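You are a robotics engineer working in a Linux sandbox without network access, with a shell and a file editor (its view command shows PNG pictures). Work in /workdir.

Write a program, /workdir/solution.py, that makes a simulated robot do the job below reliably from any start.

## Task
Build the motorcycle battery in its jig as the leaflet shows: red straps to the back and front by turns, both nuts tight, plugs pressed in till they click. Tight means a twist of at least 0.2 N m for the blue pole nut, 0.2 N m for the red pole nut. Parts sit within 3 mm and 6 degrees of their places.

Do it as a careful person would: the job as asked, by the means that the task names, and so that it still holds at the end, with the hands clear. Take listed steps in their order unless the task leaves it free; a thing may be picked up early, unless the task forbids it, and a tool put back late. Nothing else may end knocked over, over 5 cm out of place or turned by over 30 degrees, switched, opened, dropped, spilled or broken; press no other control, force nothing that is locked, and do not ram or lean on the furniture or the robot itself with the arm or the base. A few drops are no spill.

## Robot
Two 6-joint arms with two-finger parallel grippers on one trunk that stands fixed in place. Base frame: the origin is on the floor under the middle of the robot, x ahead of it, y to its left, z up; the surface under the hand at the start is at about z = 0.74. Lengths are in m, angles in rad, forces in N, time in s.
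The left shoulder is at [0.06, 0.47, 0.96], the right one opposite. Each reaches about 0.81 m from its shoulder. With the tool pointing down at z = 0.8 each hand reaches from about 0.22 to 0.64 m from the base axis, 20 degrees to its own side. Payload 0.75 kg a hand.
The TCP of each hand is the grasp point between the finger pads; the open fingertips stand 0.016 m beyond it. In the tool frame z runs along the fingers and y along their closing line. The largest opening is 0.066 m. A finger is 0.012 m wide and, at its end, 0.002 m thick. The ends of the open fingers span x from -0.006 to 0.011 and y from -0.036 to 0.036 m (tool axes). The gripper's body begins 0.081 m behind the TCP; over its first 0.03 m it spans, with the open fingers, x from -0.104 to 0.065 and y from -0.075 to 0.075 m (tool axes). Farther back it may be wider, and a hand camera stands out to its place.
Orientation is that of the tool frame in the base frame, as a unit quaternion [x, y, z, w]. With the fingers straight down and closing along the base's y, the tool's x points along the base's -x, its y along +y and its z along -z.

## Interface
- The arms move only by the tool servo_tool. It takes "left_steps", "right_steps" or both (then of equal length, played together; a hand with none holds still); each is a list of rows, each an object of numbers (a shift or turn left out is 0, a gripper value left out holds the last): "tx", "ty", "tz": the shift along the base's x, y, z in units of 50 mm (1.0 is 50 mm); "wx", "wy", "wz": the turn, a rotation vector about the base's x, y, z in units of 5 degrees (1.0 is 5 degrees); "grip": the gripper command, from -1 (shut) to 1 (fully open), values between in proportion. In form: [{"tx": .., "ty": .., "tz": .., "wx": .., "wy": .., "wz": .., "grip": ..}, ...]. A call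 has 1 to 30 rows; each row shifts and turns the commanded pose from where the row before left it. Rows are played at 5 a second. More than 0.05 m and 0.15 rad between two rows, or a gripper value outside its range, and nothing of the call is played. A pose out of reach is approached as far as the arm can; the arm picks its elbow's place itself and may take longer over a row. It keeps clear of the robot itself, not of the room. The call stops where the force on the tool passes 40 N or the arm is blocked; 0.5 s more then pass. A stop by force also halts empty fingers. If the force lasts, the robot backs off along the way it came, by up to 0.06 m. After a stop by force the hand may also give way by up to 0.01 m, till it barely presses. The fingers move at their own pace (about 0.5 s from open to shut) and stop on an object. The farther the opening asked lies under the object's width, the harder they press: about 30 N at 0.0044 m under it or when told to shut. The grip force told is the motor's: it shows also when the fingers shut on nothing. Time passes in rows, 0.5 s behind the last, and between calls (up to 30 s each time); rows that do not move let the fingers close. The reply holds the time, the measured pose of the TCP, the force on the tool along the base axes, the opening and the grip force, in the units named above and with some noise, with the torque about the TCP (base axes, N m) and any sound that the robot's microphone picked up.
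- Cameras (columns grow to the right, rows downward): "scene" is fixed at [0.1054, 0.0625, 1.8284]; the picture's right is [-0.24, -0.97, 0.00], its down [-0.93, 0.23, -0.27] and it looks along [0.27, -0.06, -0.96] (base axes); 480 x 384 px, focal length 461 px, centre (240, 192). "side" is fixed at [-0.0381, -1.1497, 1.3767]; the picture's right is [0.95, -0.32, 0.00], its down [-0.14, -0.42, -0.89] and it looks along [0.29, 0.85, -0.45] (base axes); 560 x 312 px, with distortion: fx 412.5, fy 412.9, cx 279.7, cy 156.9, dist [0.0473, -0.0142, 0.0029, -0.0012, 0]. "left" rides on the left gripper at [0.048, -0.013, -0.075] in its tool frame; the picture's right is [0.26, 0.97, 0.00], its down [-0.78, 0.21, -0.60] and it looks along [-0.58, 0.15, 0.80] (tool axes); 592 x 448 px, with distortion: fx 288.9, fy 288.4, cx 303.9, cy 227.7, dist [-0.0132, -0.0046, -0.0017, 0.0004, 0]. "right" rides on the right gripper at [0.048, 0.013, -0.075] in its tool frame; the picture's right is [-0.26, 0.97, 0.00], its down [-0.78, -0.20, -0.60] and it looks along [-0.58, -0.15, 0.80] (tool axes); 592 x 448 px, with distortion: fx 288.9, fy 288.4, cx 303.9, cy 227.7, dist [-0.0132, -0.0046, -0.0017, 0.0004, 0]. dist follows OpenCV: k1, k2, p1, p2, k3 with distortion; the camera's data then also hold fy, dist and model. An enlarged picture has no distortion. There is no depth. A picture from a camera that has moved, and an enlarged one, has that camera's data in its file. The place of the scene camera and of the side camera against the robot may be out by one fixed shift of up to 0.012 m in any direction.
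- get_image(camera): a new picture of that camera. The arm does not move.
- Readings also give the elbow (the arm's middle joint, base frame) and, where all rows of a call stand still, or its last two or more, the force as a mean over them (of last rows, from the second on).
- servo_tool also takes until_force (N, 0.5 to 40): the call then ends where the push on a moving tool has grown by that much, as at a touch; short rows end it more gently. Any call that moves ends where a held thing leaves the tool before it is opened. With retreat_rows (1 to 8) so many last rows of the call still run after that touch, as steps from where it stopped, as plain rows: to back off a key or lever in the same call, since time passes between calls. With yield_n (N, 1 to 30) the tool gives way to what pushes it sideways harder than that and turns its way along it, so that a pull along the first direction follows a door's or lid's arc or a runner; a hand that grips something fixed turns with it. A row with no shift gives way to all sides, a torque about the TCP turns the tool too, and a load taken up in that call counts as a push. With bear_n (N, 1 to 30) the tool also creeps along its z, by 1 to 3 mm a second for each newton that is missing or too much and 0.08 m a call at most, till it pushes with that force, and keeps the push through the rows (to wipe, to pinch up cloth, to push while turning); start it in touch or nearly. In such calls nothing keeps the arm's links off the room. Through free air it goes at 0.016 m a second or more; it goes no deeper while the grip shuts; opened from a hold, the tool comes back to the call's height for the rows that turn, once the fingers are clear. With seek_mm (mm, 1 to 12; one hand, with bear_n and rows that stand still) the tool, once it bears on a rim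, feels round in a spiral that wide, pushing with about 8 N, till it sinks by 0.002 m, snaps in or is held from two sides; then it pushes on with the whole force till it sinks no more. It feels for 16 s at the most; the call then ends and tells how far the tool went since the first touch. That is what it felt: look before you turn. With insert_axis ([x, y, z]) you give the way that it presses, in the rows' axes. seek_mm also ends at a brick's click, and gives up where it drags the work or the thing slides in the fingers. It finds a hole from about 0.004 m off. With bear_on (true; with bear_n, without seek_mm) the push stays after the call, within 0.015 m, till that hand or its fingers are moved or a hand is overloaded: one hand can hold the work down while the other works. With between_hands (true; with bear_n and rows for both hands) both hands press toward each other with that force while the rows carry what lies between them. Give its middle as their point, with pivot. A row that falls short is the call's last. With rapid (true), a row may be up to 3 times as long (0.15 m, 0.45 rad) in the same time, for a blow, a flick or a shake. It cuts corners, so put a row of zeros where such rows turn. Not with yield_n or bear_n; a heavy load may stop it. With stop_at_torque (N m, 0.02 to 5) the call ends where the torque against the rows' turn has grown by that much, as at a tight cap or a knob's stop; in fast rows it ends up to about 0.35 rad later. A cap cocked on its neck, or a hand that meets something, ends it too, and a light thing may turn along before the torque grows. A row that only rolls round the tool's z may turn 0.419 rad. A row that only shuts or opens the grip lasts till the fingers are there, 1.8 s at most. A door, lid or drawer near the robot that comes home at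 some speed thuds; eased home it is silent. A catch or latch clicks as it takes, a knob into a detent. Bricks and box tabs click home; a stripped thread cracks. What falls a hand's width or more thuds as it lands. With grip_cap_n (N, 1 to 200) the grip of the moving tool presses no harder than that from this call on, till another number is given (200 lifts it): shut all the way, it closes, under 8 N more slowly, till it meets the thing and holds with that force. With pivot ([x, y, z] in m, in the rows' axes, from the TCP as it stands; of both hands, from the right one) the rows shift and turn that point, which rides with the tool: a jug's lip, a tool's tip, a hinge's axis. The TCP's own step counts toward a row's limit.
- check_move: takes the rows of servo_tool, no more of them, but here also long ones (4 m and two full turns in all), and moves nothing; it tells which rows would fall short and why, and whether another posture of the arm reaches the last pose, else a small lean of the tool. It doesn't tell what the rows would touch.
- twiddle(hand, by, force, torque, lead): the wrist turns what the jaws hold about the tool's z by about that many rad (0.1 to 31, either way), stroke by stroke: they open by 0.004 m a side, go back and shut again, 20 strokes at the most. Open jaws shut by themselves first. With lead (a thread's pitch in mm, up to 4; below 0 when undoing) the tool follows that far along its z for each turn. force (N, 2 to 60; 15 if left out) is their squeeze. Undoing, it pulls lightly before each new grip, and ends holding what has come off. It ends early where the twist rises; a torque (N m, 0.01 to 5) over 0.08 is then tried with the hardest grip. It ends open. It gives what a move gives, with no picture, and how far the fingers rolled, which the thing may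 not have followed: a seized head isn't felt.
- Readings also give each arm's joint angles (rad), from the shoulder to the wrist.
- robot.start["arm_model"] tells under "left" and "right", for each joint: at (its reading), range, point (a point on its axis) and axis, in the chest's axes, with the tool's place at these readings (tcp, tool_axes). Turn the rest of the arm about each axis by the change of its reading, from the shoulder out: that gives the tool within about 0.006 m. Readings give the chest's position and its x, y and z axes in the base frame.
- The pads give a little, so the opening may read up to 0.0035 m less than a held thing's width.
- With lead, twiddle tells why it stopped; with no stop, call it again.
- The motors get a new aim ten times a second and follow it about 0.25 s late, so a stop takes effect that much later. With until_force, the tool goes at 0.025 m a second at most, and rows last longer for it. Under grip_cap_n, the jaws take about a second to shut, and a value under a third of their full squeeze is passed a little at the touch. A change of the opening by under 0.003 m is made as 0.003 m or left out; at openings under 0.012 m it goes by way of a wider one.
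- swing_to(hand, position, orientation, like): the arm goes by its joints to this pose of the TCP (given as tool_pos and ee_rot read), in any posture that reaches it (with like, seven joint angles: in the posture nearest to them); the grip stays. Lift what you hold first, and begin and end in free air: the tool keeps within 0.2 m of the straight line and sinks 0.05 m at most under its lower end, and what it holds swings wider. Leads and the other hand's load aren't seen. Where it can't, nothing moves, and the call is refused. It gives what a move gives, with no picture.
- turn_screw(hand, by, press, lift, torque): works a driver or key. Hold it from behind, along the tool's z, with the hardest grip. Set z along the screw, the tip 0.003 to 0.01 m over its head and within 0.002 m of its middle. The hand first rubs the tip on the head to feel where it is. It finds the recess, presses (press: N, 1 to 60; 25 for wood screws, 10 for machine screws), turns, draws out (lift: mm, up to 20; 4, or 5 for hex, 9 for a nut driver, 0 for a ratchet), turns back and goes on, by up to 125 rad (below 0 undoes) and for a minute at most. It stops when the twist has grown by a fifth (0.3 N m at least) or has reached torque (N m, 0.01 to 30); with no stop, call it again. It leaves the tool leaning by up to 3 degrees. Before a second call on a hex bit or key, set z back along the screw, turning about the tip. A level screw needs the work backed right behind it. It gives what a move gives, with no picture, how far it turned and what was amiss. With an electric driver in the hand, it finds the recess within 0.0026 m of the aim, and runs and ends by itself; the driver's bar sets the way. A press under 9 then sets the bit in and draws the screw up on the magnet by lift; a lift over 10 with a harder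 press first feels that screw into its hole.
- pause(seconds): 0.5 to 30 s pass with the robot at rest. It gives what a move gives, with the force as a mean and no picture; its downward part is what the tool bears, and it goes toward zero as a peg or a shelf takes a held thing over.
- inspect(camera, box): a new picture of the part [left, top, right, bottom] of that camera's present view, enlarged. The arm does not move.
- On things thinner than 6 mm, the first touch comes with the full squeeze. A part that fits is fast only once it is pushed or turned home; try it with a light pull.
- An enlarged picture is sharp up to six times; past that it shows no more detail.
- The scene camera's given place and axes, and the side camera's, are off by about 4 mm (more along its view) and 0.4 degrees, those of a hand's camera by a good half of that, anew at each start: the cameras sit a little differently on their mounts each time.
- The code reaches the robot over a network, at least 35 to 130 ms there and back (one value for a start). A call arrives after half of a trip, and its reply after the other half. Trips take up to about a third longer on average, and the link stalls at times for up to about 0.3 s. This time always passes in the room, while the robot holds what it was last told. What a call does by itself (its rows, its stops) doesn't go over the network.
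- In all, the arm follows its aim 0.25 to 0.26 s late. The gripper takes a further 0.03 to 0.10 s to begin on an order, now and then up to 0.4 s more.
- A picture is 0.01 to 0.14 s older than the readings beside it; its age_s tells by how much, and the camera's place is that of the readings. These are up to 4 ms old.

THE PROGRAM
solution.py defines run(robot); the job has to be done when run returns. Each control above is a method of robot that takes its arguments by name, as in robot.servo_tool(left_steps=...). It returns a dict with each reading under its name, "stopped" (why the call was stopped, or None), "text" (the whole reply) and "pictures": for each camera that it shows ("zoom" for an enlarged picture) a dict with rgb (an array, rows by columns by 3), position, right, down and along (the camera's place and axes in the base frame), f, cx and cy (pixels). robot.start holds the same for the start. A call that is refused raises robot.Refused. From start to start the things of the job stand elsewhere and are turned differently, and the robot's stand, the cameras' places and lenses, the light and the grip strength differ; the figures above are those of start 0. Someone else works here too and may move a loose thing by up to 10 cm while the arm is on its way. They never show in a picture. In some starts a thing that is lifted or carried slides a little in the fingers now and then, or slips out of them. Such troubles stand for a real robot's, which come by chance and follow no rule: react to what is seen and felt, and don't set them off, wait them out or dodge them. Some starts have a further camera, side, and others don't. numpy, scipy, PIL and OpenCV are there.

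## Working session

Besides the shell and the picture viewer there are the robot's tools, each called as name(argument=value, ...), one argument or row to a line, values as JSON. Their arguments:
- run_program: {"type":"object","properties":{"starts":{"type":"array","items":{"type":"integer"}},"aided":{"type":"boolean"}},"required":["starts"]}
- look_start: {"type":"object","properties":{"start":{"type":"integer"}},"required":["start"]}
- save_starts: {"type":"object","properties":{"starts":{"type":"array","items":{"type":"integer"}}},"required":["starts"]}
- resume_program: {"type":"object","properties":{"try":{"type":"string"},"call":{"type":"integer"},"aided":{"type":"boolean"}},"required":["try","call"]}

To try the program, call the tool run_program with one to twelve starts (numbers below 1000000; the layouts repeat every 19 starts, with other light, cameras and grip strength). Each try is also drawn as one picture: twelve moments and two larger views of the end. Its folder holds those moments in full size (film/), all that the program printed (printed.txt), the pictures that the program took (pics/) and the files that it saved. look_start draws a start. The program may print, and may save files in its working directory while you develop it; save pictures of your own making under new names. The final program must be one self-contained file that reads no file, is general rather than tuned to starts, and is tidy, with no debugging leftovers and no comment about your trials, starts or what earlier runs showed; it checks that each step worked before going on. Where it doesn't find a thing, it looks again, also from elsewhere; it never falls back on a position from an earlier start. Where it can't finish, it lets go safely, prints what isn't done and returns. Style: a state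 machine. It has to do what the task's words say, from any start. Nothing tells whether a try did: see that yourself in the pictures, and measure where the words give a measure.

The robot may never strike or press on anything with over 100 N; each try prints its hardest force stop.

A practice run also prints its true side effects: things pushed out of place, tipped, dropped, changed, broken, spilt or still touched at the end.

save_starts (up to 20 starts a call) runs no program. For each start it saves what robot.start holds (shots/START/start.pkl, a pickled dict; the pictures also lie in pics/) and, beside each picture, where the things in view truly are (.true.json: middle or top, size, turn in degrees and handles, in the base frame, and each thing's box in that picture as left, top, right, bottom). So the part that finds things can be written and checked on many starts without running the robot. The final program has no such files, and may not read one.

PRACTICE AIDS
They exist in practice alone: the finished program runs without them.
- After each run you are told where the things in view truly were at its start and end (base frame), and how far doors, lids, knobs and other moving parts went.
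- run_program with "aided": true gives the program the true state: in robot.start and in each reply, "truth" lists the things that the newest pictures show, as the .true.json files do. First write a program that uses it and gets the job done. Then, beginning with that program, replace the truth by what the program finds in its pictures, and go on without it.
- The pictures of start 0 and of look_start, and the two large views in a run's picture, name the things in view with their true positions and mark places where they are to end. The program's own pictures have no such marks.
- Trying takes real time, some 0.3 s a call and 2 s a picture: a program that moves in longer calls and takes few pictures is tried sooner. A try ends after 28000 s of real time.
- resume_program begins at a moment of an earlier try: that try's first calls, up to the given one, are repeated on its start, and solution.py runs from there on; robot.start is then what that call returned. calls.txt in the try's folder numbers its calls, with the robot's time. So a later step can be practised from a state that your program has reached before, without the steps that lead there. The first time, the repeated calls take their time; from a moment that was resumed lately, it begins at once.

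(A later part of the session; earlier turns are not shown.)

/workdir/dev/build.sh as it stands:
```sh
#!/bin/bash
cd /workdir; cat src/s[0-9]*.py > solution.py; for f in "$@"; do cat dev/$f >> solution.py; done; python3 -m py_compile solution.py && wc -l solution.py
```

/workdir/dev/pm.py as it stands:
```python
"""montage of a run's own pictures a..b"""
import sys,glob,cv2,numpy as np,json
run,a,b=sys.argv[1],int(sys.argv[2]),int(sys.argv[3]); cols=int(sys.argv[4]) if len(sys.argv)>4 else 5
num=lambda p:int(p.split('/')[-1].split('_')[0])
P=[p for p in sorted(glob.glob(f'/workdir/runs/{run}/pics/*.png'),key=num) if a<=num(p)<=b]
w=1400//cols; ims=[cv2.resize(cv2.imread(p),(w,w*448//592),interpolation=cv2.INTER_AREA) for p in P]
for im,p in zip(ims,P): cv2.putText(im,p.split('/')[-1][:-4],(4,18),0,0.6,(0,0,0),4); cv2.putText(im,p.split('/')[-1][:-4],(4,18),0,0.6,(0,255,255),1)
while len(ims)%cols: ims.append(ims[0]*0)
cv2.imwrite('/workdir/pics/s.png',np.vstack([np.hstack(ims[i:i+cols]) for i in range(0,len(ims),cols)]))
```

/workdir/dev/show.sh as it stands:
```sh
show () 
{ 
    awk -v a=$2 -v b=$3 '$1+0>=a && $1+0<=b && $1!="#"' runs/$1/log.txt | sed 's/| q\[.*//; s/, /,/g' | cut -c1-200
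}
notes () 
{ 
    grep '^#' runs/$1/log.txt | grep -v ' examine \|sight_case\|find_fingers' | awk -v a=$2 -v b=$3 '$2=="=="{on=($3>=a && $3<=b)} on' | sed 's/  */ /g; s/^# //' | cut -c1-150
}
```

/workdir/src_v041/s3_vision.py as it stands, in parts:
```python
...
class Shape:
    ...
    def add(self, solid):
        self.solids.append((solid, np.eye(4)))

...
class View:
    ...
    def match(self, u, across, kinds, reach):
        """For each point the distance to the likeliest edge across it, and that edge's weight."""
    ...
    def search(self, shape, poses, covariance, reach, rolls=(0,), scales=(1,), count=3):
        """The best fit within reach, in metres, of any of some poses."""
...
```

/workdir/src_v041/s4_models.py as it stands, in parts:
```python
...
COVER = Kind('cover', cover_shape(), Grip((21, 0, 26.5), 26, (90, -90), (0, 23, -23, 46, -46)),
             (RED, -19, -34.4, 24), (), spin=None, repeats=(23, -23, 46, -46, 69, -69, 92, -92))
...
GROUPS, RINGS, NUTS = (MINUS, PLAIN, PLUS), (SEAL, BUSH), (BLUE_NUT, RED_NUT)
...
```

View /workdir/pics/s.png

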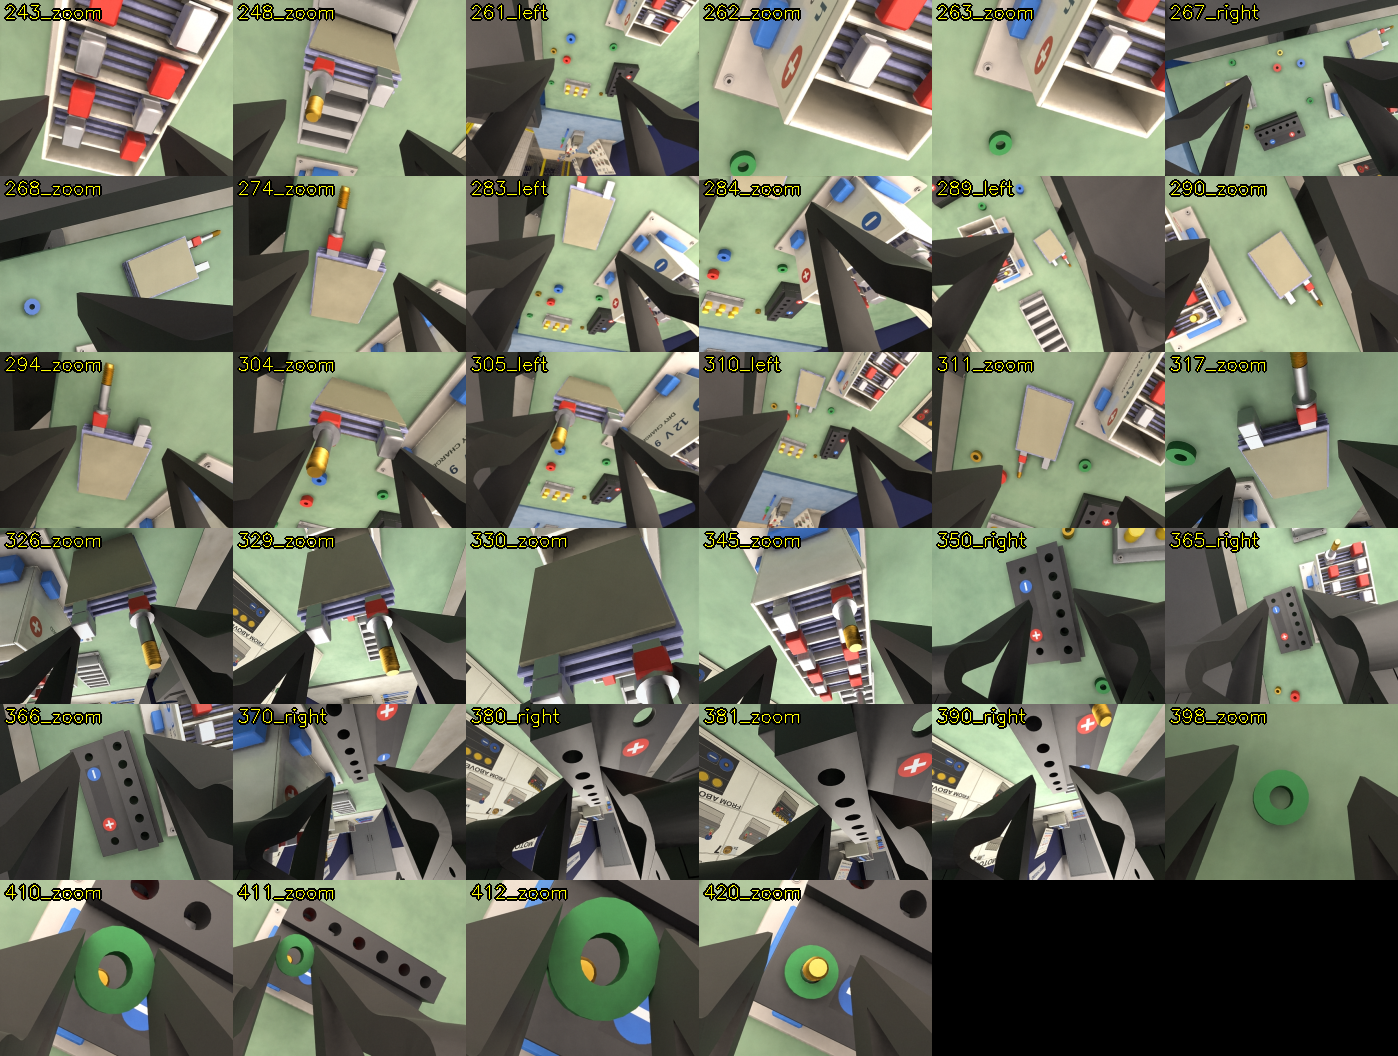

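```bash
cd /workdir; python3 dev/pm.py 042_start101 304 317 3; sed -n 268,312p runs/042_start101/calls.txt | tr '\n' ';'
```

```text
268 534.9 s servo_tool;269 535.0 s get_image;270 540.5 s inspect;271 545.6 s servo_tool;272 546.7 s servo_tool;273 550.5 s servo_tool;274 552.8 s servo_tool;275 552.9 s inspect;276 554.6 s servo_tool;277 555.7 s servo_tool;278 557.1 s servo_tool;279 558.2 s servo_tool;280 560.3 s servo_tool;281 563.3 s servo_tool;282 564.8 s servo_tool;283 566.1 s servo_tool;284 566.3 s inspect;285 567.8 s servo_tool;286 570.9 s servo_tool;287 571.0 s inspect;288 571.2 s inspect;289 573.4 s servo_tool;290 574.4 s servo_tool;291 575.4 s servo_tool;292 576.5 s servo_tool;293 577.5 s servo_tool;294 578.7 s servo_tool;295 579.9 s servo_tool;296 581.0 s servo_tool;297 582.2 s servo_tool;298 583.7 s servo_tool;299 587.2 s servo_tool;300 588.3 s servo_tool;301 589.9 s servo_tool;302 590.0 s inspect;303 591.8 s servo_tool;304 592.8 s servo_tool;305 595.6 s servo_tool;306 597.7 s servo_tool;307 597.8 s get_image;308 599.7 s servo_tool;309 600.8 s servo_tool;310 601.8 s servo_tool;311 603.4 s servo_tool;312 604.4 s servo_tool;
```

View /workdir/pics/s.png

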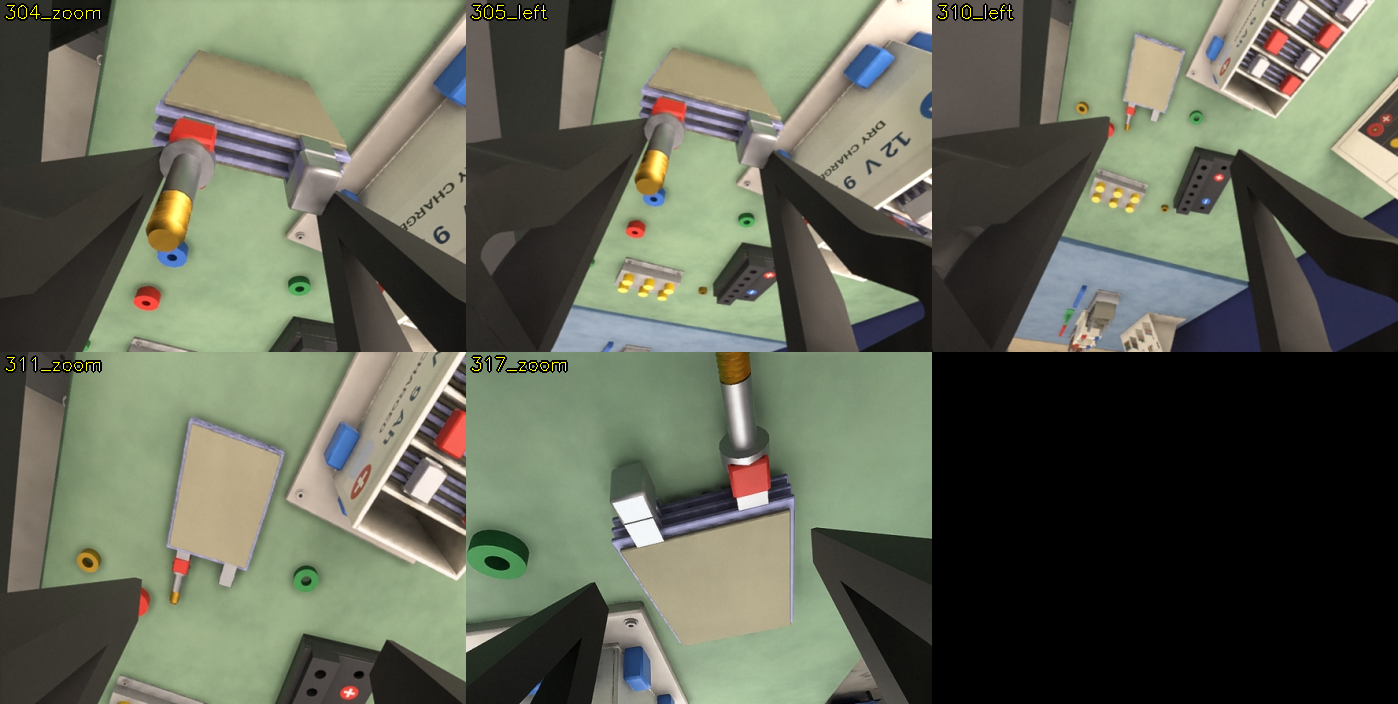

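```bash
cd /workdir; python3 - <<'E'
import glob,re,os
from collections import Counter
C=Counter()
for d in sorted(glob.glob('runs/0[234]*')):
    if not os.path.exists(d+'/log.txt'): continue
    L=[l for l in open(d+'/log.txt') if l.startswith('# ')]
    for i,l in enumerate(L):
        m=re.match(r'# move (\w+) lean (-?\d+) cost \S+ (\w+) tilt (\d+)',l)
        if m and int(m[4])>20 and 'group' in L[i+1] and 'PICK' in L[i+1]:
            ev=[]
            for k in L[i+2:]:
                if ' CHOOSE ' in k or ' SURVEY ' in k: break
                w=k.split()
                if w[1]=='==': ev.append(w[3])
                elif w[1] in('DROP','SETBACK'): ev.append(' '.join(w[1:8]) if w[1]=='SETBACK' else 'DROP')
                elif 'inspect_hold' in k and not any(e.isupper() for e in ev): ev.append(re.search(r'group (\S+)',k)[1]+re.sub(r'\s+',' ',re.search(r'\[.*?\]',k)[0]))
            if int(d[5:8])>=28: print(d[5:],L[i+1].split()[2],L[i+1].split()[4],'lean',m[2],'tilt',m[4],' '.join(ev)[:170])
E
```

```text
032_start21 235 plate lean -95 tilt 90 SET_DOWN
032_start21 252 plate lean 45 tilt 90 SET_DOWN
032_start22 251 plate lean 90 tilt 90 SET_DOWN
032_start22 270 plate lean 45 tilt 90 SET_DOWN
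032_start22 331 plus lean 29 tilt 89 0.31[-0.1 -3.9 -1.2 -4.8 0.4 0.2] 0.61[-0.2 -4.3 -3.5 -5.2 0.4 -0. ] FIT CHECK
032_start29 237 plate lean 0 tilt 90 SETBACK the fingers missed the part
032_start29 250 plate lean 10 tilt 89 0.55[ 0.2 -0.5 -2.5 -0.1 0.2 -0.2] FIT CHECK
032_start36 271 plate lean 100 tilt 90 SET_DOWN
032_start36 288 plate lean 45 tilt 90 SET_DOWN
034_start46 151 plate lean 25 tilt 86 0.41[ 2.8 -29.9 -1.2 -18.7 -1.6 0.5] 0.60[ 2.6 -30.5 -1.1 -19.1 -1.5 0.4] FIT SETBACK the part has slid too far SET_DOWN
034_start46 293 plate lean 14 tilt 90 DROP LOST SETBACK the part slipped from the fingers
034_start46 325 plate lean 14 tilt 90 SETBACK the fingers missed the part
034_start46 345 plate lean -10 tilt 89 SETBACK the fingers missed the part
034_start46 367 plate lean -20 tilt 89 SETBACK the fingers missed the part
034_start46 383 plate lean 5 tilt 89 SETBACK the fingers missed the part
034_start46 399 plate lean 25 tilt 89 0.66[ 3.4 12.4 0.7 7.4 -1.9 -0.2] SET_DOWN
034_start47 288 plate lean 0 tilt 89 SETBACK the fingers missed the part
034_start47 305 plate lean 0 tilt 88 SETBACK the part is not where it
034_start47 312 plate lean 0 tilt 90 0.44[12.2 -5.6 -3.8 -3.9 -8.2 -0.1] 0.49[12.2 -5.4 -3.3 -3.8 -8.2 -0.2] FIT CHECK
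034_start48 259 plate lean -95 tilt 90 SET_DOWN
034_start48 278 plate lean 45 tilt 90 SET_DOWN
034_start49 200 plate lean 10 tilt 95 0.51[ 5.3 -0.4 -4.6 -0.4 -3.2 -0.3] FIT CHECK
034_start50 210 minus lean 0 tilt 87 LOST SETBACK the part slipped from the fingers
034_start50 227 minus lean 0 tilt 90 0.61[ 0.9 0.2 -4.9 0.6 -3.9 0. ] FIT CHECK
034_start50 395 plate lean -40 tilt 89 DROP LOST SETBACK the part slipped from the fingers
034_start50 424 plate lean 10 tilt 90 0.58[ -0.6 -20.8 -1. -12.2 0.4 0. ] SET_DOWN LOST SETBACK the part slipped from the fingers
034_start50 446 plate lean 0 tilt 90 SETBACK the fingers missed the part
034_start50 460 plate lean 0 tilt 89 0.59[ 21.3 7.1 -0.4 4.1 -12. -0. ] SET_DOWN
034_start51 789 plus lean 0 tilt 89 0.58[ 1.5 2.1 -2. 4.3 -3.9 1.1] SET_DOWN
034_start53 247 plate lean -5 tilt 86 0.24[ 3.5 -7.9 1.2 -5.7 -2.8 0.2] 0.51[ 4. -9.3 -5.4 -8.9 -4.1 0.4] FIT CHECK
034_start53 1047 plus lean 0 tilt 88 0.53[ 2.4 -0.5 -4.9 -0.2 1. -0.5] FIT CHECK
038_start79 165 minus lean 0 tilt 89 0.22[-2.8 5.7 1.4 2. 0.6 0.1] 0.52[-2.4 3.5 -5.3 -1.2 -0.1 -0.3] FIT CHECK
040_start85 249 plate lean 0 tilt 90 0.50[ 18.2 12.9 -1.8 7.1 -10.3 -0.8] FIT CHECK
```

```bash
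cd /workdir; cat src/s2_arm.py; cat > dev/g1.py <<'E'
SEEN=set()
def INJECT(job,part):
    if part.kind in GROUPS and job.steps[0].name not in SEEN:
        SEEN.add(job.steps[0].name); return DICE.uniform(0.14,0.30)
STOP=lambda job,state: job.steps and job.steps[0].kind is COVER
E
dev/build.sh w.py g1.py
```

```text
# ---------------------------------------------------------------- one arm

UPPER_ARM, ELBOW_ANGLE, FOREARM, HAND = 0.30585, 0.19595, 0.3, 0.1997
MAX_OPENING = 0.066
FRICTION = np.array([3.2, 12.0, 6.5, 2.6, 3.0, 2.4]) * 1e-3     # rad by which each joint trails
RELUCTANCE = 12500 * FRICTION                                   # stiff joints are spared in fine corrections
DROOP = np.array([0, 2.6, 2.0, 10.0, 8.0, 0]) * 1e-3            # rad by which it sinks for each N m

# What the readings leave out: joint offsets, sag, stand, link lengths and camera mount.
OFFSET, SAG, STAND, LENGTH, MOUNT = np.s_[0:6], np.s_[6:12], np.s_[12:15], np.s_[15:17], np.s_[17:23]
ERROR_SIZES = np.r_[[0.04] * 6, 1e-6, 0.002, 0.003, 0.01, 0.012, 1e-6, [0.012] * 3, [0.002] * 2,
                    0.003, 0.003, 0.004, [0.005] * 3]


class Lost(Exception):
    """The part is no longer between the fingers."""


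class Blocked(Exception):
    """The hand did not get where it was sent."""


class Arm:
    """Kinematics, calibration and motion of one arm. Poses are true poses, not read ones."""

    def __init__(self, robot, name):
        self.robot, self.name = robot, name
        self.side = -1 if name == 'left' else 1
        start = robot.start
        self.shoulder = np.add(start['chest position'], start['arm_model'][name]['point'][1])
        self.errors = np.zeros(len(ERROR_SIZES))
        self.doubt = np.diag(ERROR_SIZES ** 2)
        self.sightings = []
        self.lag = np.zeros(6)
        self.clicked = False
        self.read(start)
        self.mount = inverse(self.chain(self.q)[0]) @ told_pose(start['pictures'][name])
        self.lens = self.mount

    def chain(self, q, stretch=(0, 0)):
        """The tool's pose, and a point on and the axis of each joint."""
        waist = rot_z(self.side * q[0])
        elbow = self.shoulder + waist @ rot_y(q[1] + ELBOW_ANGLE)[:, 2] * (UPPER_ARM + stretch[0])
        forearm = waist @ rot_y(q[1] + q[2])
        wrist = elbow + forearm[:, 2] * (FOREARM + stretch[1])
        fork = forearm @ rot_z(self.side * q[3])
        R = fork @ rot_y(q[4]) @ rot_z(self.side * q[5])
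        points = np.array([self.shoulder, self.shoulder, elbow, wrist, wrist, wrist])
        axes = np.array([self.side * UP, waist[:, 1], waist[:, 1],
                         self.side * forearm[:, 2], fork[:, 1], self.side * R[:, 2]])
        return frame(wrist + R[:, 2] * HAND, R), points, axes

    def jacobian(self, q, point):
        _, points, axes = self.chain(q)
        return np.c_[np.cross(axes, point - points), axes].T

    def weight_torques(self, q):
        tool, points, axes = self.chain(q)
        centres = np.array([0.3 * points[1] + 0.7 * points[2], 0.4 * points[2] + 0.6 * points[3],
                            apply(tool, (-0.012, 0, -0.12))])
        borne = np.array([[8, 7, 7.4]] * 2 + [[0, 7, 7.4]] + [[0, 0, 7.4]] * 3)
        levers = borne @ centres - borne.sum(1)[:, None] * points
        return levers[:, 0] * axes[:, 1] - levers[:, 1] * axes[:, 0]

    def solve(self, tool):
        """The joint angles of the ideal arm for a pose; one too far is approached."""
        wrist = tool[:3, 3] - tool[:3, 2] * HAND - self.shoulder
        d = min(np.linalg.norm(wrist), UPPER_ARM + FOREARM - 0.003)
        heading = np.arctan2(wrist[1], wrist[0])
        fall = np.arctan2(np.hypot(*wrist[:2]), wrist[2])
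        upper = fall - np.arccos((UPPER_ARM ** 2 + d * d - FOREARM ** 2) / (2 * UPPER_ARM * d))
        lower = fall + np.arccos((FOREARM ** 2 + d * d - UPPER_ARM ** 2) / (2 * FOREARM * d))
        M = (rot_z(heading) @ rot_y(lower)).T @ tool[:3, :3]
        return np.array([self.side * heading, upper - ELBOW_ANGLE, lower - upper + ELBOW_ANGLE,
                         self.side * np.arctan2(M[1, 2], M[0, 2]), np.arccos(np.clip(M[2, 2], -1, 1)),
                         self.side * np.arctan2(M[2, 1], -M[2, 0])])

    def bend(self, q):
        return self.errors[OFFSET] + self.errors[SAG] * self.weight_torques(q)

    def camera(self, q=None):
        q = self.q if q is None else q
        flange = self.chain(q + self.bend(q), self.errors[LENGTH])[0]
        return moved(flange, self.errors[STAND]) @ twist(self.errors[MOUNT]) @ self.mount

    def tool(self, q=None):
        return self.camera(q) @ inverse(self.lens)

    def flange(self, tool):
        return moved(tool @ self.lens @ inverse(twist(self.errors[MOUNT]) @ self.mount), -self.errors[STAND])

    def joints_for(self, tool):
        """The joint readings at which the tool truly has this pose."""
        flange = self.flange(tool)
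        q = self.solve(flange)
        q = self.solve(moved(flange, self.chain(q)[0][:3, 3] - self.chain(q, self.errors[LENGTH])[0][:3, 3]))
        return q - self.bend(q - self.errors[OFFSET])

    def stretch(self, tool):
        """How far the wrist is from the shoulder."""
        flange = self.flange(tool)
        return np.linalg.norm(flange[:3, 3] - flange[:3, 2] * HAND - self.shoulder) - self.errors[LENGTH].sum()

    def strain(self, tool):
        """0 for an easy pose, 1 or more for one at the arm's limits."""
        stretch = self.stretch(tool)
        if not 0.2 < stretch < 0.6:
            return 9.0
        q = self.joints_for(tool)
        return max(0, (stretch - 0.55) / 0.048, (q[1] - 1.08) / 0.115, (q[2] - 2.6) / 0.3, (abs(q[3]) - 1.3) / 0.6,
                   (0.55 - q[4]) / 0.3, (q[4] - 2.0) / 0.13, (abs(q[5]) - 2.6) / 0.35)

    # Calibration

    def sensitivity(self, q):
        """How the camera shifts and turns, in world axes, with each of the errors."""
        flange, points, _ = self.chain(q + self.bend(q))
        eye = apply(flange, self.mount[:3, 3])
        joints = self.jacobian(q + self.bend(q), eye)
        shifts = np.c_[np.eye(3), unit(points[2] - points[1]), unit(points[3] - points[2])]
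        return np.c_[joints, joints * self.weight_torques(q), np.r_[shifts, 0 * shifts],
                     adjoint(moved(flange, -eye))]

    def calibrate(self):
        """Fits the errors to the sightings: joint readings, the camera's pose seen there, its covariance."""
        for _ in range(3):
            information = np.diag(ERROR_SIZES ** -2.0)
            pull = -information @ self.errors
            for q, camera, covariance in self.sightings:
                miss = difference(camera, self.camera(q))
                weight = np.linalg.inv(covariance + spread(0.4 * MM, 0.1 * DEG))
                if len(self.sightings) > 4:
                    weight = weight / (1 + miss @ weight @ miss / 30)
                J = self.sensitivity(q)
                information += J.T @ weight @ J
                pull += J.T @ weight @ miss
            self.errors += np.linalg.solve(information, pull)
        self.doubt = np.linalg.inv(information)

    def camera_covariance(self):
        J = self.sensitivity(self.q)
        return J @ self.doubt @ J.T + spread(0.5 * MM, 0.15 * DEG)

    # Motion

    def read(self, reply):
        """Takes the joint angles that agree best with the readings of the joints and of the tool."""
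        self.reply = reply
        q = np.delete(np.array(reply[self.name + '_joint angles'], float), 2)
        tool = frame(reply[self.name + '_tool_pos'], Rotation.from_quat(reply[self.name + '_ee_rot']).as_matrix())
        trust = np.repeat([1 / 0.13, 1 / 0.9], 3)
        A = np.r_[self.jacobian(q, tool[:3, 3]) * trust[:, None], np.eye(6) / 0.6]
        self.q = q + np.linalg.lstsq(A, np.r_[difference(tool, self.chain(q)[0]) * trust, np.zeros(6)], rcond=None)[0]
        self.opening = reply[self.name + '_opening']
        self.torque = np.array(reply[self.name + '_torque'])

    def command(self, q, lag):
        return self.chain(q + lag - DROOP * self.weight_torques(q))[0]

    def rows_between(self, A, B):
        step = difference(B, A)
        count = int(max(np.linalg.norm(step[:3]) / 0.048, np.linalg.norm(step[3:]) / 0.145)) + 1
        values = np.r_[step[:3] / 0.05, step[3:] / (5 * DEG)] / count
        return [dict(zip(('tx', 'ty', 'tz', 'wx', 'wy', 'wz'), map(float, values))) for _ in range(count)]

    def servo(self, rows, **options):
        """Tells whether all rows were played."""
        self.read(self.robot.servo_tool(**{self.name + '_steps': rows}, **options))
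        text = self.reply['text']
        self.clicked |= any(sound in text.partition('heard')[2] for sound in ('snap', 'click'))
        if not self.reply['stopped'] and 'out of reach' not in text:
            return True
        self.lag = np.zeros(6)
        if 'left the tool' in text:
            raise Lost
        return False

    def play(self, path, touching=False, **options):
        """Passes through joint readings, a row each, leading every joint by what it trails."""
        q, lag, way = self.q.copy(), self.lag.copy(), np.zeros(6)
        last = self.command(q, lag)
        rows = []
        for target in path:
            moving = np.abs(target - q) > 0.0008
            way = np.where(moving, np.sign(target - q), way)
            lag = np.where(way != 0, way * FRICTION, np.clip(lag, -FRICTION, FRICTION))
            q = np.where(moving, target, q)
            aim = self.command(q, lag)
            rows += self.rows_between(last, aim)
            last = aim
        for k in range(0, len(rows), 30):
            if not self.servo(rows[k:k + 30], **options):
                return False
        self.lag = lag + q - self.q
        if not touching:
            self.lag = np.clip(self.lag, -FRICTION, FRICTION)
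        return True

    def line(self, goal, step=0.03, start=None):
        """Joint readings along the straight way to a pose."""
        start = self.tool() if start is None else start
        d = difference(goal, start)
        count = int(max(np.linalg.norm(d[:3]) / step, np.linalg.norm(d[3:]) / (4 * step))) + 1
        return [self.joints_for(blend(start, goal, k / count)) for k in range(1, count + 1)]

    def sweep(self, goal, low=np.zeros(3), **options):
        """A long way by the joints, on which a point of the tool does not sink below the straight line."""
        q0, q1 = self.q, self.joints_for(goal)
        A, B = self.chain(q0)[0], self.chain(q1)[0]
        turns = np.abs(q1 - q0)
        count = int(max(np.linalg.norm(B[:3, 3] - A[:3, 3]) / 0.036, turns[3:].sum() / 0.2, turns.max() / 0.13)) + 2
        path = []
        for t in np.arange(1, count + 1) / count:
            q = (1 - t) * q0 + t * q1
            tool = self.chain(q)[0]
            dip = ((1 - t) * apply(A, low) + t * apply(B, low) - apply(tool, low))[2]
            path.append(np.r_[self.solve(raised(tool, dip))[:3], q[3:]] if dip > 0.002 else q)
        return self.play(path + path[-1:] * 2, **options)

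    def go(self, goal, step=0.03, rest=1, **options):
        path = self.line(goal, step)
        return self.play(path + path[-1:] * rest, **options)

    def grip(self, opening, **options):
        """Moves the fingers alone."""
        row = {'grip': float(np.clip(2 * opening / MAX_OPENING - 1, -1, 1))}
        before = self.q
        self.servo([row], **options)
        self.lag += before - self.q

    def align(self, goal, allowed, point=np.zeros(3), tries=6):
        """Corrects the pose till a point of the tool is within the allowed shifts and turns of its place."""
        for attempt in range(tries + 1):
            now = self.tool() @ frame(point)
            miss = difference(goal @ frame(point), now) / allowed
            if np.hypot(*miss[:2]) < 1 and np.abs(miss).max() < 1:
                return True
            if attempt < tries:
                A = np.r_[self.jacobian(self.q, now[:3, 3]) / allowed[:, None], np.diag(RELUCTANCE)]
                self.play([self.q + np.linalg.lstsq(A, np.r_[miss, np.zeros(6)], rcond=None)[0]] * 2)
        return False

2442 solution.py
```

run_program(
  starts=[101,87,85,79,91,92],
  aided=true,
)

```text
start 101: the program ran to its end; ended at 811 s after 400 calls; force stops 0; side effects: none; picture: runs/043_start101/film.png
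truly, at the start (base frame, m): minus end group middle [0.39, 0.352, 0.816], turned -90.0 degrees; small plate group middle [0.39, 0.46, 0.8], turned -90.0 degrees; small plate group middle [0.39, 0.28, 0.8], turned -90.0 degrees; small plate group middle [0.39, 0.388, 0.8], turned -90.0 degrees; small plate group middle [0.39, 0.316, 0.8], turned -90.0 degrees; plus end group middle [0.39, 0.424, 0.816], turned 90.0 degrees; small battery cover middle [0.477, -0.177, 0.758], turned 100.0 degrees; post seal middle [0.223, -0.28, 0.744], turned 173.0 degrees; terminal bush middle [0.228, -0.122, 0.744], turned 140.0 degrees; post seal middle [0.397, -0.06, 0.744], turned 34.0 degrees; terminal bush middle [0.443, -0.287, 0.744], turned -51.0 degrees; blue pole nut middle [0.274, -0.066, 0.747], turned -120.0 degrees; red pole nut middle [0.271, -0.141, 0.747], turned -71.0 degrees; filler plug middle [0.294, -0.263, 0.759], turned -90.0 degrees; filler plug middle [0.33, -0.263, 0.759], turned -90.0 degrees; filler plug middle [0.366, -0.263, 0.759], turned -90.0 degrees
truly, at the end (base frame, m): minus end group middle [0.409, 0.148, 0.822], turned -90.0 degrees; small plate group middle [0.41, 0.079, 0.806], turned 91.0 degrees; small plate group middle [0.409, 0.103, 0.806], turned -90.0 degrees; small plate group middle [0.409, 0.124, 0.806], turned 90.0 degrees; small plate group middle [0.409, 0.057, 0.806], turned -90.0 degrees; plus end group middle [0.409, 0.034, 0.822], turned 90.0 degrees; small battery cover middle [0.477, -0.177, 0.758], turned 100.0 degrees; post seal middle [0.223, -0.28, 0.744], turned 173.0 degrees; terminal bush middle [0.228, -0.122, 0.744], turned 140.0 degrees; post seal middle [0.397, -0.06, 0.744], turned 34.0 degrees;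 terminal bush middle [0.443, -0.287, 0.744], turned -51.0 degrees; blue pole nut middle [0.274, -0.066, 0.747], turned -120.0 degrees; red pole nut middle [0.271, -0.141, 0.747], turned -71.0 degrees; filler plug middle [0.294, -0.263, 0.759], turned -90.0 degrees; filler plug middle [0.33, -0.263, 0.759], turned -90.0 degrees; filler plug middle [0.366, -0.263, 0.759], turned -90.0 degrees
{'FIND_FIXTURES': 1, 'CALIBRATE': 1, 'SURVEY': 7, 'CHOOSE': 14, 'PICK': 14, 'FIT': 11, 'LOST': 6, 'CHECK': 6, 'SET_DOWN': 2} 791 s

start 87: the program ran to its end; ended at 1162 s after 499 calls; force stops 0; side effects: none; picture: runs/043_start87/film.png
truly, at the start (base frame, m): minus end group middle [0.44, 0.302, 0.816], turned -90.0 degrees; small plate group middle [0.44, 0.41, 0.8], turned -90.0 degrees; small plate group middle [0.44, 0.23, 0.8], turned -90.0 degrees; small plate group middle [0.44, 0.338, 0.8], turned -90.0 degrees; small plate group middle [0.44, 0.266, 0.8], turned -90.0 degrees; plus end group middle [0.44, 0.374, 0.816], turned 90.0 degrees; small battery cover middle [0.535, -0.168, 0.758], turned 126.0 degrees; post seal middle [0.31, 0.068, 0.744], turned 66.0 degrees; terminal bush middle [0.65, -0.306, 0.744], turned 167.0 degrees; post seal middle [0.325, 0.209, 0.744], turned 101.0 degrees; terminal bush middle [0.552, 0.003, 0.744], turned 147.0 degrees; blue pole nut middle [0.383, -0.186, 0.747], turned -55.0 degrees; red pole nut middle [0.353, -0.109, 0.747], turned -103.0 degrees; filler plug middle [0.344, -0.313, 0.759], turned -90.0 degrees; filler plug middle [0.38, -0.313, 0.759], turned -90.0 degrees; filler plug middle [0.416, -0.313, 0.759], turned -90.0 degrees
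truly, at the end (base frame, m): minus end group middle [0.459, 0.098, 0.822], turned -90.0 degrees; small plate group middle [0.46, 0.075, 0.806], turned 90.0 degrees; small plate group middle [0.458, 0.053, 0.806], turned -90.0 degrees; small plate group middle [0.459, 0.029, 0.806], turned 90.0 degrees; small plate group middle [0.458, 0.006, 0.806], turned -90.0 degrees; plus end group middle [0.459, -0.017, 0.822], turned 90.0 degrees; small battery cover middle [0.535, -0.168, 0.758], turned 126.0 degrees; post seal middle [0.259, 0.021, 0.744], turned -8.0 degrees; terminal bush middle [0.65, -0.306, 0.744], turned 167.0 degrees; post seal middle [0.335, 0.228, 0.744], turned 83.0 degrees; terminal bush middle [0.552, 0.003, 0.744], turned 147.0 degrees; blue pole nut middle [0.383, -0.186, 0.747], turned -55.0 degrees; red pole nut middle [0.344, -0.126, 0.747], turned -122.0 degrees; filler plug middle [0.344, -0.313, 0.759], turned -90.0 degrees; filler plug middle [0.38, -0.313, 0.759], turned -90.0 degrees; filler plug middle [0.416, -0.313, 0.759], turned -90.0 degrees
{'FIND_FIXTURES': 1, 'CALIBRATE': 1, 'SURVEY': 14, 'CHOOSE': 20, 'PICK': 14, 'FIT': 11, 'LOST': 7, 'PUSH': 6, 'CHECK': 6} 1700 s

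start 85: the program ran to its end; ended at 900 s after 439 calls; force stops 0; side effects: none; picture: runs/043_start85/film.png
truly, at the start (base frame, m): minus end group middle [0.44, 0.352, 0.816], turned -90.0 degrees; small plate group middle [0.44, 0.46, 0.8], turned -90.0 degrees; small plate group middle [0.44, 0.28, 0.8], turned -90.0 degrees; small plate group middle [0.44, 0.388, 0.8], turned -90.0 degrees; small plate group middle [0.44, 0.316, 0.8], turned -90.0 degrees; plus end group middle [0.44, 0.424, 0.816], turned 90.0 degrees; small battery cover middle [0.514, -0.106, 0.758], turned -109.0 degrees; post seal middle [0.591, -0.248, 0.744], turned -89.0 degrees; terminal bush middle [0.514, -0.231, 0.744], turned -51.0 degrees; post seal middle [0.347, -0.113, 0.744], turned 18.0 degrees; terminal bush middle [0.416, -0.363, 0.744], turned 158.0 degrees; blue pole nut middle [0.312, -0.166, 0.747], turned -100.0 degrees; red pole nut middle [0.417, -0.154, 0.747], turned -63.0 degrees; filler plug middle [0.344, -0.263, 0.759], turned -90.0 degrees; filler plug middle [0.38, -0.263, 0.759], turned -90.0 degrees; filler plug middle [0.416, -0.263, 0.759], turned -90.0 degrees
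truly, at the end (base frame, m): minus end group middle [0.459, 0.148, 0.822], turned -89.0 degrees; small plate group middle [0.461, 0.126, 0.806], turned 90.0 degrees; small plate group middle [0.46, 0.102, 0.806], turned -90.0 degrees; small plate group middle [0.46, 0.079, 0.806], turned 90.0 degrees; small plate group middle [0.46, 0.056, 0.806], turned -90.0 degrees; plus end group middle [0.46, 0.034, 0.822], turned 90.0 degrees; small battery cover middle [0.514, -0.106, 0.758], turned -109.0 degrees; post seal middle [0.591, -0.248, 0.744], turned -89.0 degrees; terminal bush middle [0.514, -0.231, 0.744], turned -51.0 degrees; post seal middle [0.347, -0.113, 0.744], turned 18.0 degrees; terminal bush middle [0.416, -0.363, 0.744], turned 158.0 degrees; blue pole nut middle [0.312, -0.166, 0.747], turned -100.0 degrees; red pole nut middle [0.417, -0.154, 0.747], turned -63.0 degrees; filler plug middle [0.344, -0.263, 0.759], turned -90.0 degrees; filler plug middle [0.38, -0.263, 0.759], turned -90.0 degrees; filler plug middle [0.416, -0.263, 0.759], turned -90.0 degrees
{'FIND_FIXTURES': 1, 'CALIBRATE': 1, 'SURVEY': 9, 'CHOOSE': 16, 'PICK': 15, 'FIT': 10, 'LOST': 7, 'PUSH': 1, 'CHECK': 6, 'SET_DOWN': 3} 906 s

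start 79: the program ran to its end; ended at 1025 s after 394 calls; force stops 0; side effects: none; picture: runs/043_start79/film.png
truly, at the start (base frame, m): minus end group middle [0.44, 0.302, 0.816], turned -90.0 degrees; small plate group middle [0.44, 0.41, 0.8], turned -90.0 degrees; small plate group middle [0.44, 0.23, 0.8], turned -90.0 degrees; small plate group middle [0.44, 0.338, 0.8], turned -90.0 degrees; small plate group middle [0.44, 0.266, 0.8], turned -90.0 degrees; plus end group middle [0.44, 0.374, 0.816], turned 90.0 degrees; small battery cover middle [0.331, -0.038, 0.758], turned 67.0 degrees; post seal middle [0.47, -0.105, 0.744], turned 80.0 degrees; terminal bush middle [0.369, -0.448, 0.744], turned -120.0 degrees; post seal middle [0.565, 0.091, 0.744], turned 84.0 degrees; terminal bush middle [0.517, -0.203, 0.744], turned -9.0 degrees; blue pole nut middle [0.427, -0.217, 0.747], turned -124.0 degrees; red pole nut middle [0.507, -0.244, 0.747], turned -98.0 degrees; filler plug middle [0.344, -0.313, 0.759], turned -90.0 degrees; filler plug middle [0.38, -0.313, 0.759], turned -90.0 degrees; filler plug middle [0.416, -0.313, 0.759], turned -90.0 degrees
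truly, at the end (base frame, m): minus end group middle [0.459, 0.098, 0.822], turned -90.0 degrees; small plate group middle [0.46, 0.074, 0.806], turned 90.0 degrees; small plate group middle [0.459, 0.052, 0.806], turned -90.0 degrees; small plate group middle [0.458, 0.006, 0.806], turned -90.0 degrees; small plate group middle [0.251, 0.251, 0.749], turned 171.0 degrees; plus end group middle [0.44, 0.374, 0.816], turned 90.0 degrees; small battery cover middle [0.331, -0.038, 0.758], turned 67.0 degrees; post seal middle [0.47, -0.105, 0.744], turned 80.0 degrees; terminal bush middle [0.369, -0.448, 0.744], turned -120.0 degrees; post seal middle [0.565, 0.091, 0.744], turned 84.0 degrees; terminal bush middle [0.517, -0.203, 0.744], turned -9.0 degrees; blue pole nut middle [0.427, -0.217, 0.747], turned -124.0 degrees; red pole nut middle [0.507, -0.244, 0.747], turned -98.0 degrees; filler plug middle [0.344, -0.313, 0.759], turned -90.0 degrees; filler plug middle [0.38, -0.313, 0.759], turned -90.0 degrees; filler plug middle [0.416, -0.313, 0.759], turned -90.0 degrees
Not done: plate group in cell 4, plus end group in cell 6, cover, seal on the minus post, seal on the plus post, bush on the minus post, bush on the plus post, blue nut on the minus post, red nut on the plus post, plug in cell 6, plug in cell 5, plug in cell 4, plug in cell 3, plug in cell 2, plug in cell 1
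{'FIND_FIXTURES': 1, 'CALIBRATE': 1, 'SURVEY': 11, 'CHOOSE': 15, 'PICK': 9, 'FIT': 8, 'LOST': 5, 'CHECK': 4, 'FINISH': 1} 1309 s

start 91: the program ran to its end; ended at 911 s after 368 calls; force stops 0; side effects: none; picture: runs/043_start91/film.png
truly, at the start (base frame, m): minus end group middle [0.39, 0.202, 0.816], turned -90.0 degrees; small plate group middle [0.39, 0.31, 0.8], turned -90.0 degrees; small plate group middle [0.39, 0.13, 0.8], turned -90.0 degrees; small plate group middle [0.39, 0.238, 0.8], turned -90.0 degrees; small plate group middle [0.39, 0.166, 0.8], turned -90.0 degrees; plus end group middle [0.39, 0.274, 0.816], turned 90.0 degrees; small battery cover middle [0.473, -0.251, 0.758], turned 52.0 degrees; post seal middle [0.227, -0.182, 0.744], turned 164.0 degrees; terminal bush middle [0.676, -0.345, 0.744], turned 126.0 degrees; post seal middle [0.611, -0.371, 0.744], turned 140.0 degrees; terminal bush middle [0.286, -0.198, 0.744], turned -169.0 degrees; blue pole nut middle [0.362, -0.22, 0.747], turned -62.0 degrees; red pole nut middle [0.297, -0.289, 0.747], turned -64.0 degrees; filler plug middle [0.294, -0.413, 0.759], turned -90.0 degrees; filler plug middle [0.33, -0.413, 0.759], turned -90.0 degrees; filler plug middle [0.366, -0.413, 0.759], turned -90.0 degrees
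truly, at the end (base frame, m): minus end group middle [0.409, -0.003, 0.822], turned -90.0 degrees; small plate group middle [0.41, -0.095, 0.806], turned -90.0 degrees; small plate group middle [0.252, 0.0, 0.749], turned -159.0 degrees; small plate group middle [0.41, -0.026, 0.806], turned 89.0 degrees; small plate group middle [0.41, -0.049, 0.806], turned -90.0 degrees; plus end group middle [0.39, 0.274, 0.816], turned 90.0 degrees; small battery cover middle [0.473, -0.251, 0.758], turned 52.0 degrees; post seal middle [0.227, -0.182, 0.744], turned 164.0 degrees; terminal bush middle [0.676, -0.345, 0.744], turned 126.0 degrees; post seal middle [0.611, -0.371, 0.744], turned 140.0 degrees; terminal bush middle [0.286, -0.198, 0.744], turned -169.0 degrees; blue pole nut middle [0.362, -0.22, 0.747], turned -62.0 degrees; red pole nut middle [0.297, -0.289, 0.747], turned -64.0 degrees; filler plug middle [0.294, -0.413, 0.759], turned -90.0 degrees; filler plug middle [0.33, -0.413, 0.759], turned -90.0 degrees; filler plug middle [0.366, -0.413, 0.759], turned -90.0 degrees
Not done: plate group in cell 4, plus end group in cell 6, cover, seal on the minus post, seal on the plus post, bush on the minus post, bush on the plus post, blue nut on the minus post, red nut on the plus post, plug in cell 1, plug in cell 2, plug in cell 3, plug in cell 4, plug in cell 5, plug in cell 6
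{'FIND_FIXTURES': 1, 'CALIBRATE': 1, 'SURVEY': 11, 'CHOOSE': 17, 'PICK': 11, 'FIT': 7, 'LOST': 5, 'CHECK': 4, 'SET_DOWN': 1, 'FINISH': 1} 1228 s

start 92: the program ran to its end; ended at 1375 s after 641 calls; force stops 0; side effects: none; picture: runs/043_start92/film.png
truly, at the start (base frame, m): minus end group middle [0.49, 0.302, 0.816], turned -90.0 degrees; small plate group middle [0.49, 0.41, 0.8], turned -90.0 degrees; small plate group middle [0.49, 0.23, 0.8], turned -90.0 degrees; small plate group middle [0.49, 0.338, 0.8], turned -90.0 degrees; small plate group middle [0.49, 0.266, 0.8], turned -90.0 degrees; plus end group middle [0.49, 0.374, 0.816], turned 90.0 degrees; small battery cover middle [0.621, -0.268, 0.758], turned -39.0 degrees; post seal middle [0.329, -0.329, 0.744], turned 55.0 degrees; terminal bush middle [0.316, -0.223, 0.744], turned 68.0 degrees; post seal middle [0.626, -0.423, 0.744], turned 2.0 degrees; terminal bush middle [0.627, -0.054, 0.744], turned -59.0 degrees; blue pole nut middle [0.463, -0.185, 0.747], turned -40.0 degrees; red pole nut middle [0.536, -0.143, 0.747], turned -82.0 degrees; filler plug middle [0.394, -0.313, 0.759], turned -90.0 degrees; filler plug middle [0.43, -0.313, 0.759], turned -90.0 degrees; filler plug middle [0.358, -0.224, 0.749], turned 12.0 degrees
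truly, at the end (base frame, m): minus end group middle [0.509, 0.098, 0.822], turned -90.0 degrees; small plate group middle [0.51, 0.006, 0.806], turned -89.0 degrees; small plate group middle [0.509, 0.029, 0.806], turned 90.0 degrees; small plate group middle [0.51, 0.075, 0.806], turned 90.0 degrees; small plate group middle [0.509, 0.052, 0.806], turned -89.0 degrees; plus end group middle [0.51, -0.017, 0.822], turned 90.0 degrees; small battery cover middle [0.621, -0.268, 0.758], turned -39.0 degrees; post seal middle [0.329, -0.329, 0.744], turned 55.0 degrees; terminal bush middle [0.316, -0.223, 0.744], turned 68.0 degrees; post seal middle [0.626, -0.423, 0.744], turned 2.0 degrees; terminal bush middle [0.627, -0.054, 0.744], turned -59.0 degrees; blue pole nut middle [0.463, -0.185, 0.747], turned -40.0 degrees; red pole nut middle [0.536, -0.143, 0.747], turned -82.0 degrees; filler plug middle [0.394, -0.313, 0.759], turned -90.0 degrees; filler plug middle [0.43, -0.313, 0.759], turned -90.0 degrees; filler plug middle [0.358, -0.224, 0.749], turned 12.0 degrees
{'FIND_FIXTURES': 1, 'CALIBRATE': 1, 'SURVEY': 11, 'CHOOSE': 23, 'PICK': 22, 'FIT': 12, 'LOST': 9, 'PUSH': 1, 'SET_DOWN': 10, 'CHECK': 6} 1450 s
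```

```bash
cd /workdir; cp solution_v041.py solution.py; python3 dev/sum.py 043; source dev/show.sh; notes 043_start79 330 400 | grep -v "^=="; notes 043_start91 290 400 | grep -v "^=="
```

```text
043_start101
  0 minus end group in cell 1: > D slip (-120,210,70 t0) >106:0
  129 plate group in cell 3: > D slip (-119,112,54 t0) >148:0
  169 plate group in cell 5: > D slip (-124,200,54 t0) >194:0
  216 plate group in cell 2: > D slip (-112,178,25 t72) >248:69
  272 plate group in cell 4: > slip (-148,363,33 t90) >290:90r >308:90r >328:0
  354 plus end group in cell 6: > D slip (-142,133,9 t90) >373:89
043_start79
  0 minus end group in cell 1: > slip (-185,379,9 t90) >156:89 slip (-185,378,9 t90) >173:89
  202 plate group in cell 3: > D slip (-110,107,54 t0) >242:0
  265 plate group in cell 5: > D slip (-214,219,9 t90) >289:0
  316 plate group in cell 2: > D slip (-214,219,9 t90) >335:90
  363 plate group in cell 4: NOWAY NOWAY NOWAY NOWAY NOWAY
043_start85
  0 minus end group in cell 1: > D slip (-98,298,9 t90) >122:90r PUSH >133:89
  159 plate group in cell 3: > D slip (-102,91,54 t0) >179:0
  203 plate group in cell 5: > D slip (-113,141,54 t0) >229:0 slip (-108,141,54 t0) >244:0
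  268 plate group in cell 2: > D slip (-163,296,33 t90) >286:0
  316 plate group in cell 4: > D slip (-125,81,33 t90) >334:89r >353:0
  373 plus end group in cell 6: > D slip (-122,137,9 t90) >394:89r >415:0
043_start87
  0 minus end group in cell 1: > D slip (-82,87,15 t87) >116:86r PUSH >128:89r PUSH >142:89r PUSH >154:89r PUSH >165:89r PUSH >182:90r PUSH >193:89
  227 plate group in cell 3: > D slip (-127,129,54 t0) >254:0
  275 plate group in cell 5: > D slip (-111,229,54 t0) >296:0 slip (-120,230,54 t0) >311:0
  337 plate group in cell 2: > D slip (-78,215,33 t71) >362:0
  386 plate group in cell 4: > the part has been moved >391:70 D slip (-164,99,9 t90) >417:90
  452 plus end group in cell 6: > D slip (-114,338,70 t0) >474:0
043_start91
  0 minus end group in cell 1: > D slip (-136,259,70 t0) >128:0
  148 plate group in cell 3: > D slip (-162,56,9 t90) >173:0
  197 plate group in cell 5: > D slip (102,307,9 t90) >220:0
  247 plate group in cell 2: > D slip (95,308,9 t90) >263:93r gone >282:90r the fingers slipped off (119,246,9 t90) >298:89r >324:0
  346 plate group in cell 4: NOWAY NOWAY NOWAY NOWAY NOWAY
043_start92
  0 minus end group in cell 1: > D slip (-103,124,8 t90) >135:89r PUSH >148:90r >167:0
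  191 plate group in cell 3: > D slip (-111,242,8 t90) >215:0
  237 plate group in cell 5: > D slip (-15,276,69 t25) >298:22 slid >319:0 slip (-102,45,8 t90) >336:0
  359 plate group in cell 2: > D slip (-196,27,32 t90) >380:90r >398:90r >419:0
  446 plate group in cell 4: > D slip (-121,101,8 t90) >470:89 this is another group, or it stands the other way round >476:89 slid >499:0
  525 plus end group in cell 6: > D slip (-111,291,69 t0) >545:0r slip (-96,287,69 t0) >569:0r slip (-197,126,8 t90) >596:89r >616:0
SETBACK the part slipped from the fingers
lost f119 [-0.214 0.219 0.009] tilt 90
missing {}
move left lean 0 cost 2.1 True tilt 90 [0.3671 0.322 0.7485] [0.4651 0.066 0.7504]
122 pick plate group 0.61 50 [ 1.2 -1.6 -1.1 0.9 0.3 -0.1] true [0.354, 0.383, 0.749] tilt 90 off [ 4. -10. -2.]
123 pick plate group 0.65 58 [ 1.3 -1.4 -1.7 1.5 0.3 -0. ] true [0.354, 0.383, 0.749] tilt 90 off [ 4. -10. -2.]
reach_down True [ 0.5 0. -0.2]
124 inspect_hold plate group 0.48 23 [ 4.2 -17.4 -3.5 -10.6 -2.5 0.3] true [0.363, 0.325, 0.806] tilt 10 off [ 4. -9. -1.]
125 inspect_hold plate group 0.55 32 [ 0.1 0.4 -1.9 0.2 -0.1 -0.1] true [0.461, 0.073, 0.919] tilt 1 off [ 5. -7. -2.]
126 register 0.78 87 [-0.3 0.2 0.7 0. -0.1 -0.1] 
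tap [-0.4 0.2 84.3] aim [0. 0.] entry 97.0
push_home 1.6 False
127 check plate group 0.58 15 [-0.3 -0.2 0.3 0.1 0.2 -0.9] true [0.46, 0.074, 0.806] tilt 0 off [ 5. -8. -1.]
SETBACK no way to move the part
missing {}
SETBACK no way to move the part
missing {}
SETBACK no way to move the part
missing {}
SETBACK no way to move the part
missing {}
SETBACK no way to move the part
missing {}
SETBACK the fingers slipped off
lost f106 [0.119 0.246 0.009] tilt 90
move left lean 0 cost 10.5 False tilt 89 [0.4873 0.2049 0.7471] [0.284 0.108 0.74 ]
107 pick plate group 0.68 61 [-2.8 2.2 -0.2 -0.1 -0.2 -0.5] true [0.532, 0.191, 0.749] tilt 90 off [ 5. 2. -1.]
108 pick plate group 0.68 62 [-2.8 2.2 -0.2 -0.1 -0.3 -0.5] true [0.532, 0.191, 0.749] tilt 90 off [ 5. 2. -1.]
reach_down True [-0.1 0.3 -2.3]
109 inspect_hold plate group 0.54 32 [-16.8 4.3 -3. 2.3 8.1 -0. ] true [0.469, 0.209, 0.802] tilt 9 off [ 3. 3. -1.]
110 inspect_hold plate group 0.57 38 [ 0.2 0.1 -0.7 -0.1 -0.2 0.2] true [0.28, 0.102, 0.841] tilt 1 off [ 4. 4. -3.]
move right lean 20 cost 1.0 True tilt 0 [0.2821 0.1107 0.74 ] [ 0.4141 -0.022 0.7504]
111 pick plate group 0.53 33 [-0.1 -0.4 -1.2 0.3 0.1 -0.7] true [0.278, 0.106, 0.794] tilt 0 off [ 4. 4. -1.]
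112 pick plate group 0.53 33 [-0.1 -0.5 -1.4 0.3 0.1 -0.7] true [0.278, 0.106, 0.794] tilt 0 off [ 4. 4. -1.]
reach_down True [0.5 0.6 0.2]
113 inspect_hold plate group 0.65 51 [ 0. -0.4 -0.3 -0.2 -0. 0.1] true [0.41, -0.024, 0.934] tilt 0 off [ 4. 4. -1.]
114 register 0.83 14 [ 0.2 -0.3 -0.6 -0. -0.2 -0.1] 
tap [ 0.6 1.3 87. ] aim [0. 0.] entry 97.0
push_home 1.1 False
115 check plate group 0.61 17 [-0.1 0.1 2.5 0.1 0.1 0.1] true [0.41, -0.026, 0.806] tilt 0 off [4. 4. 0.]
SETBACK no way to move the part
missing {}
SETBACK no way to move the part
missing {}
SETBACK no way to move the part
missing {}
SETBACK no way to move the part
missing {}
SETBACK no way to move the part
missing {}
```

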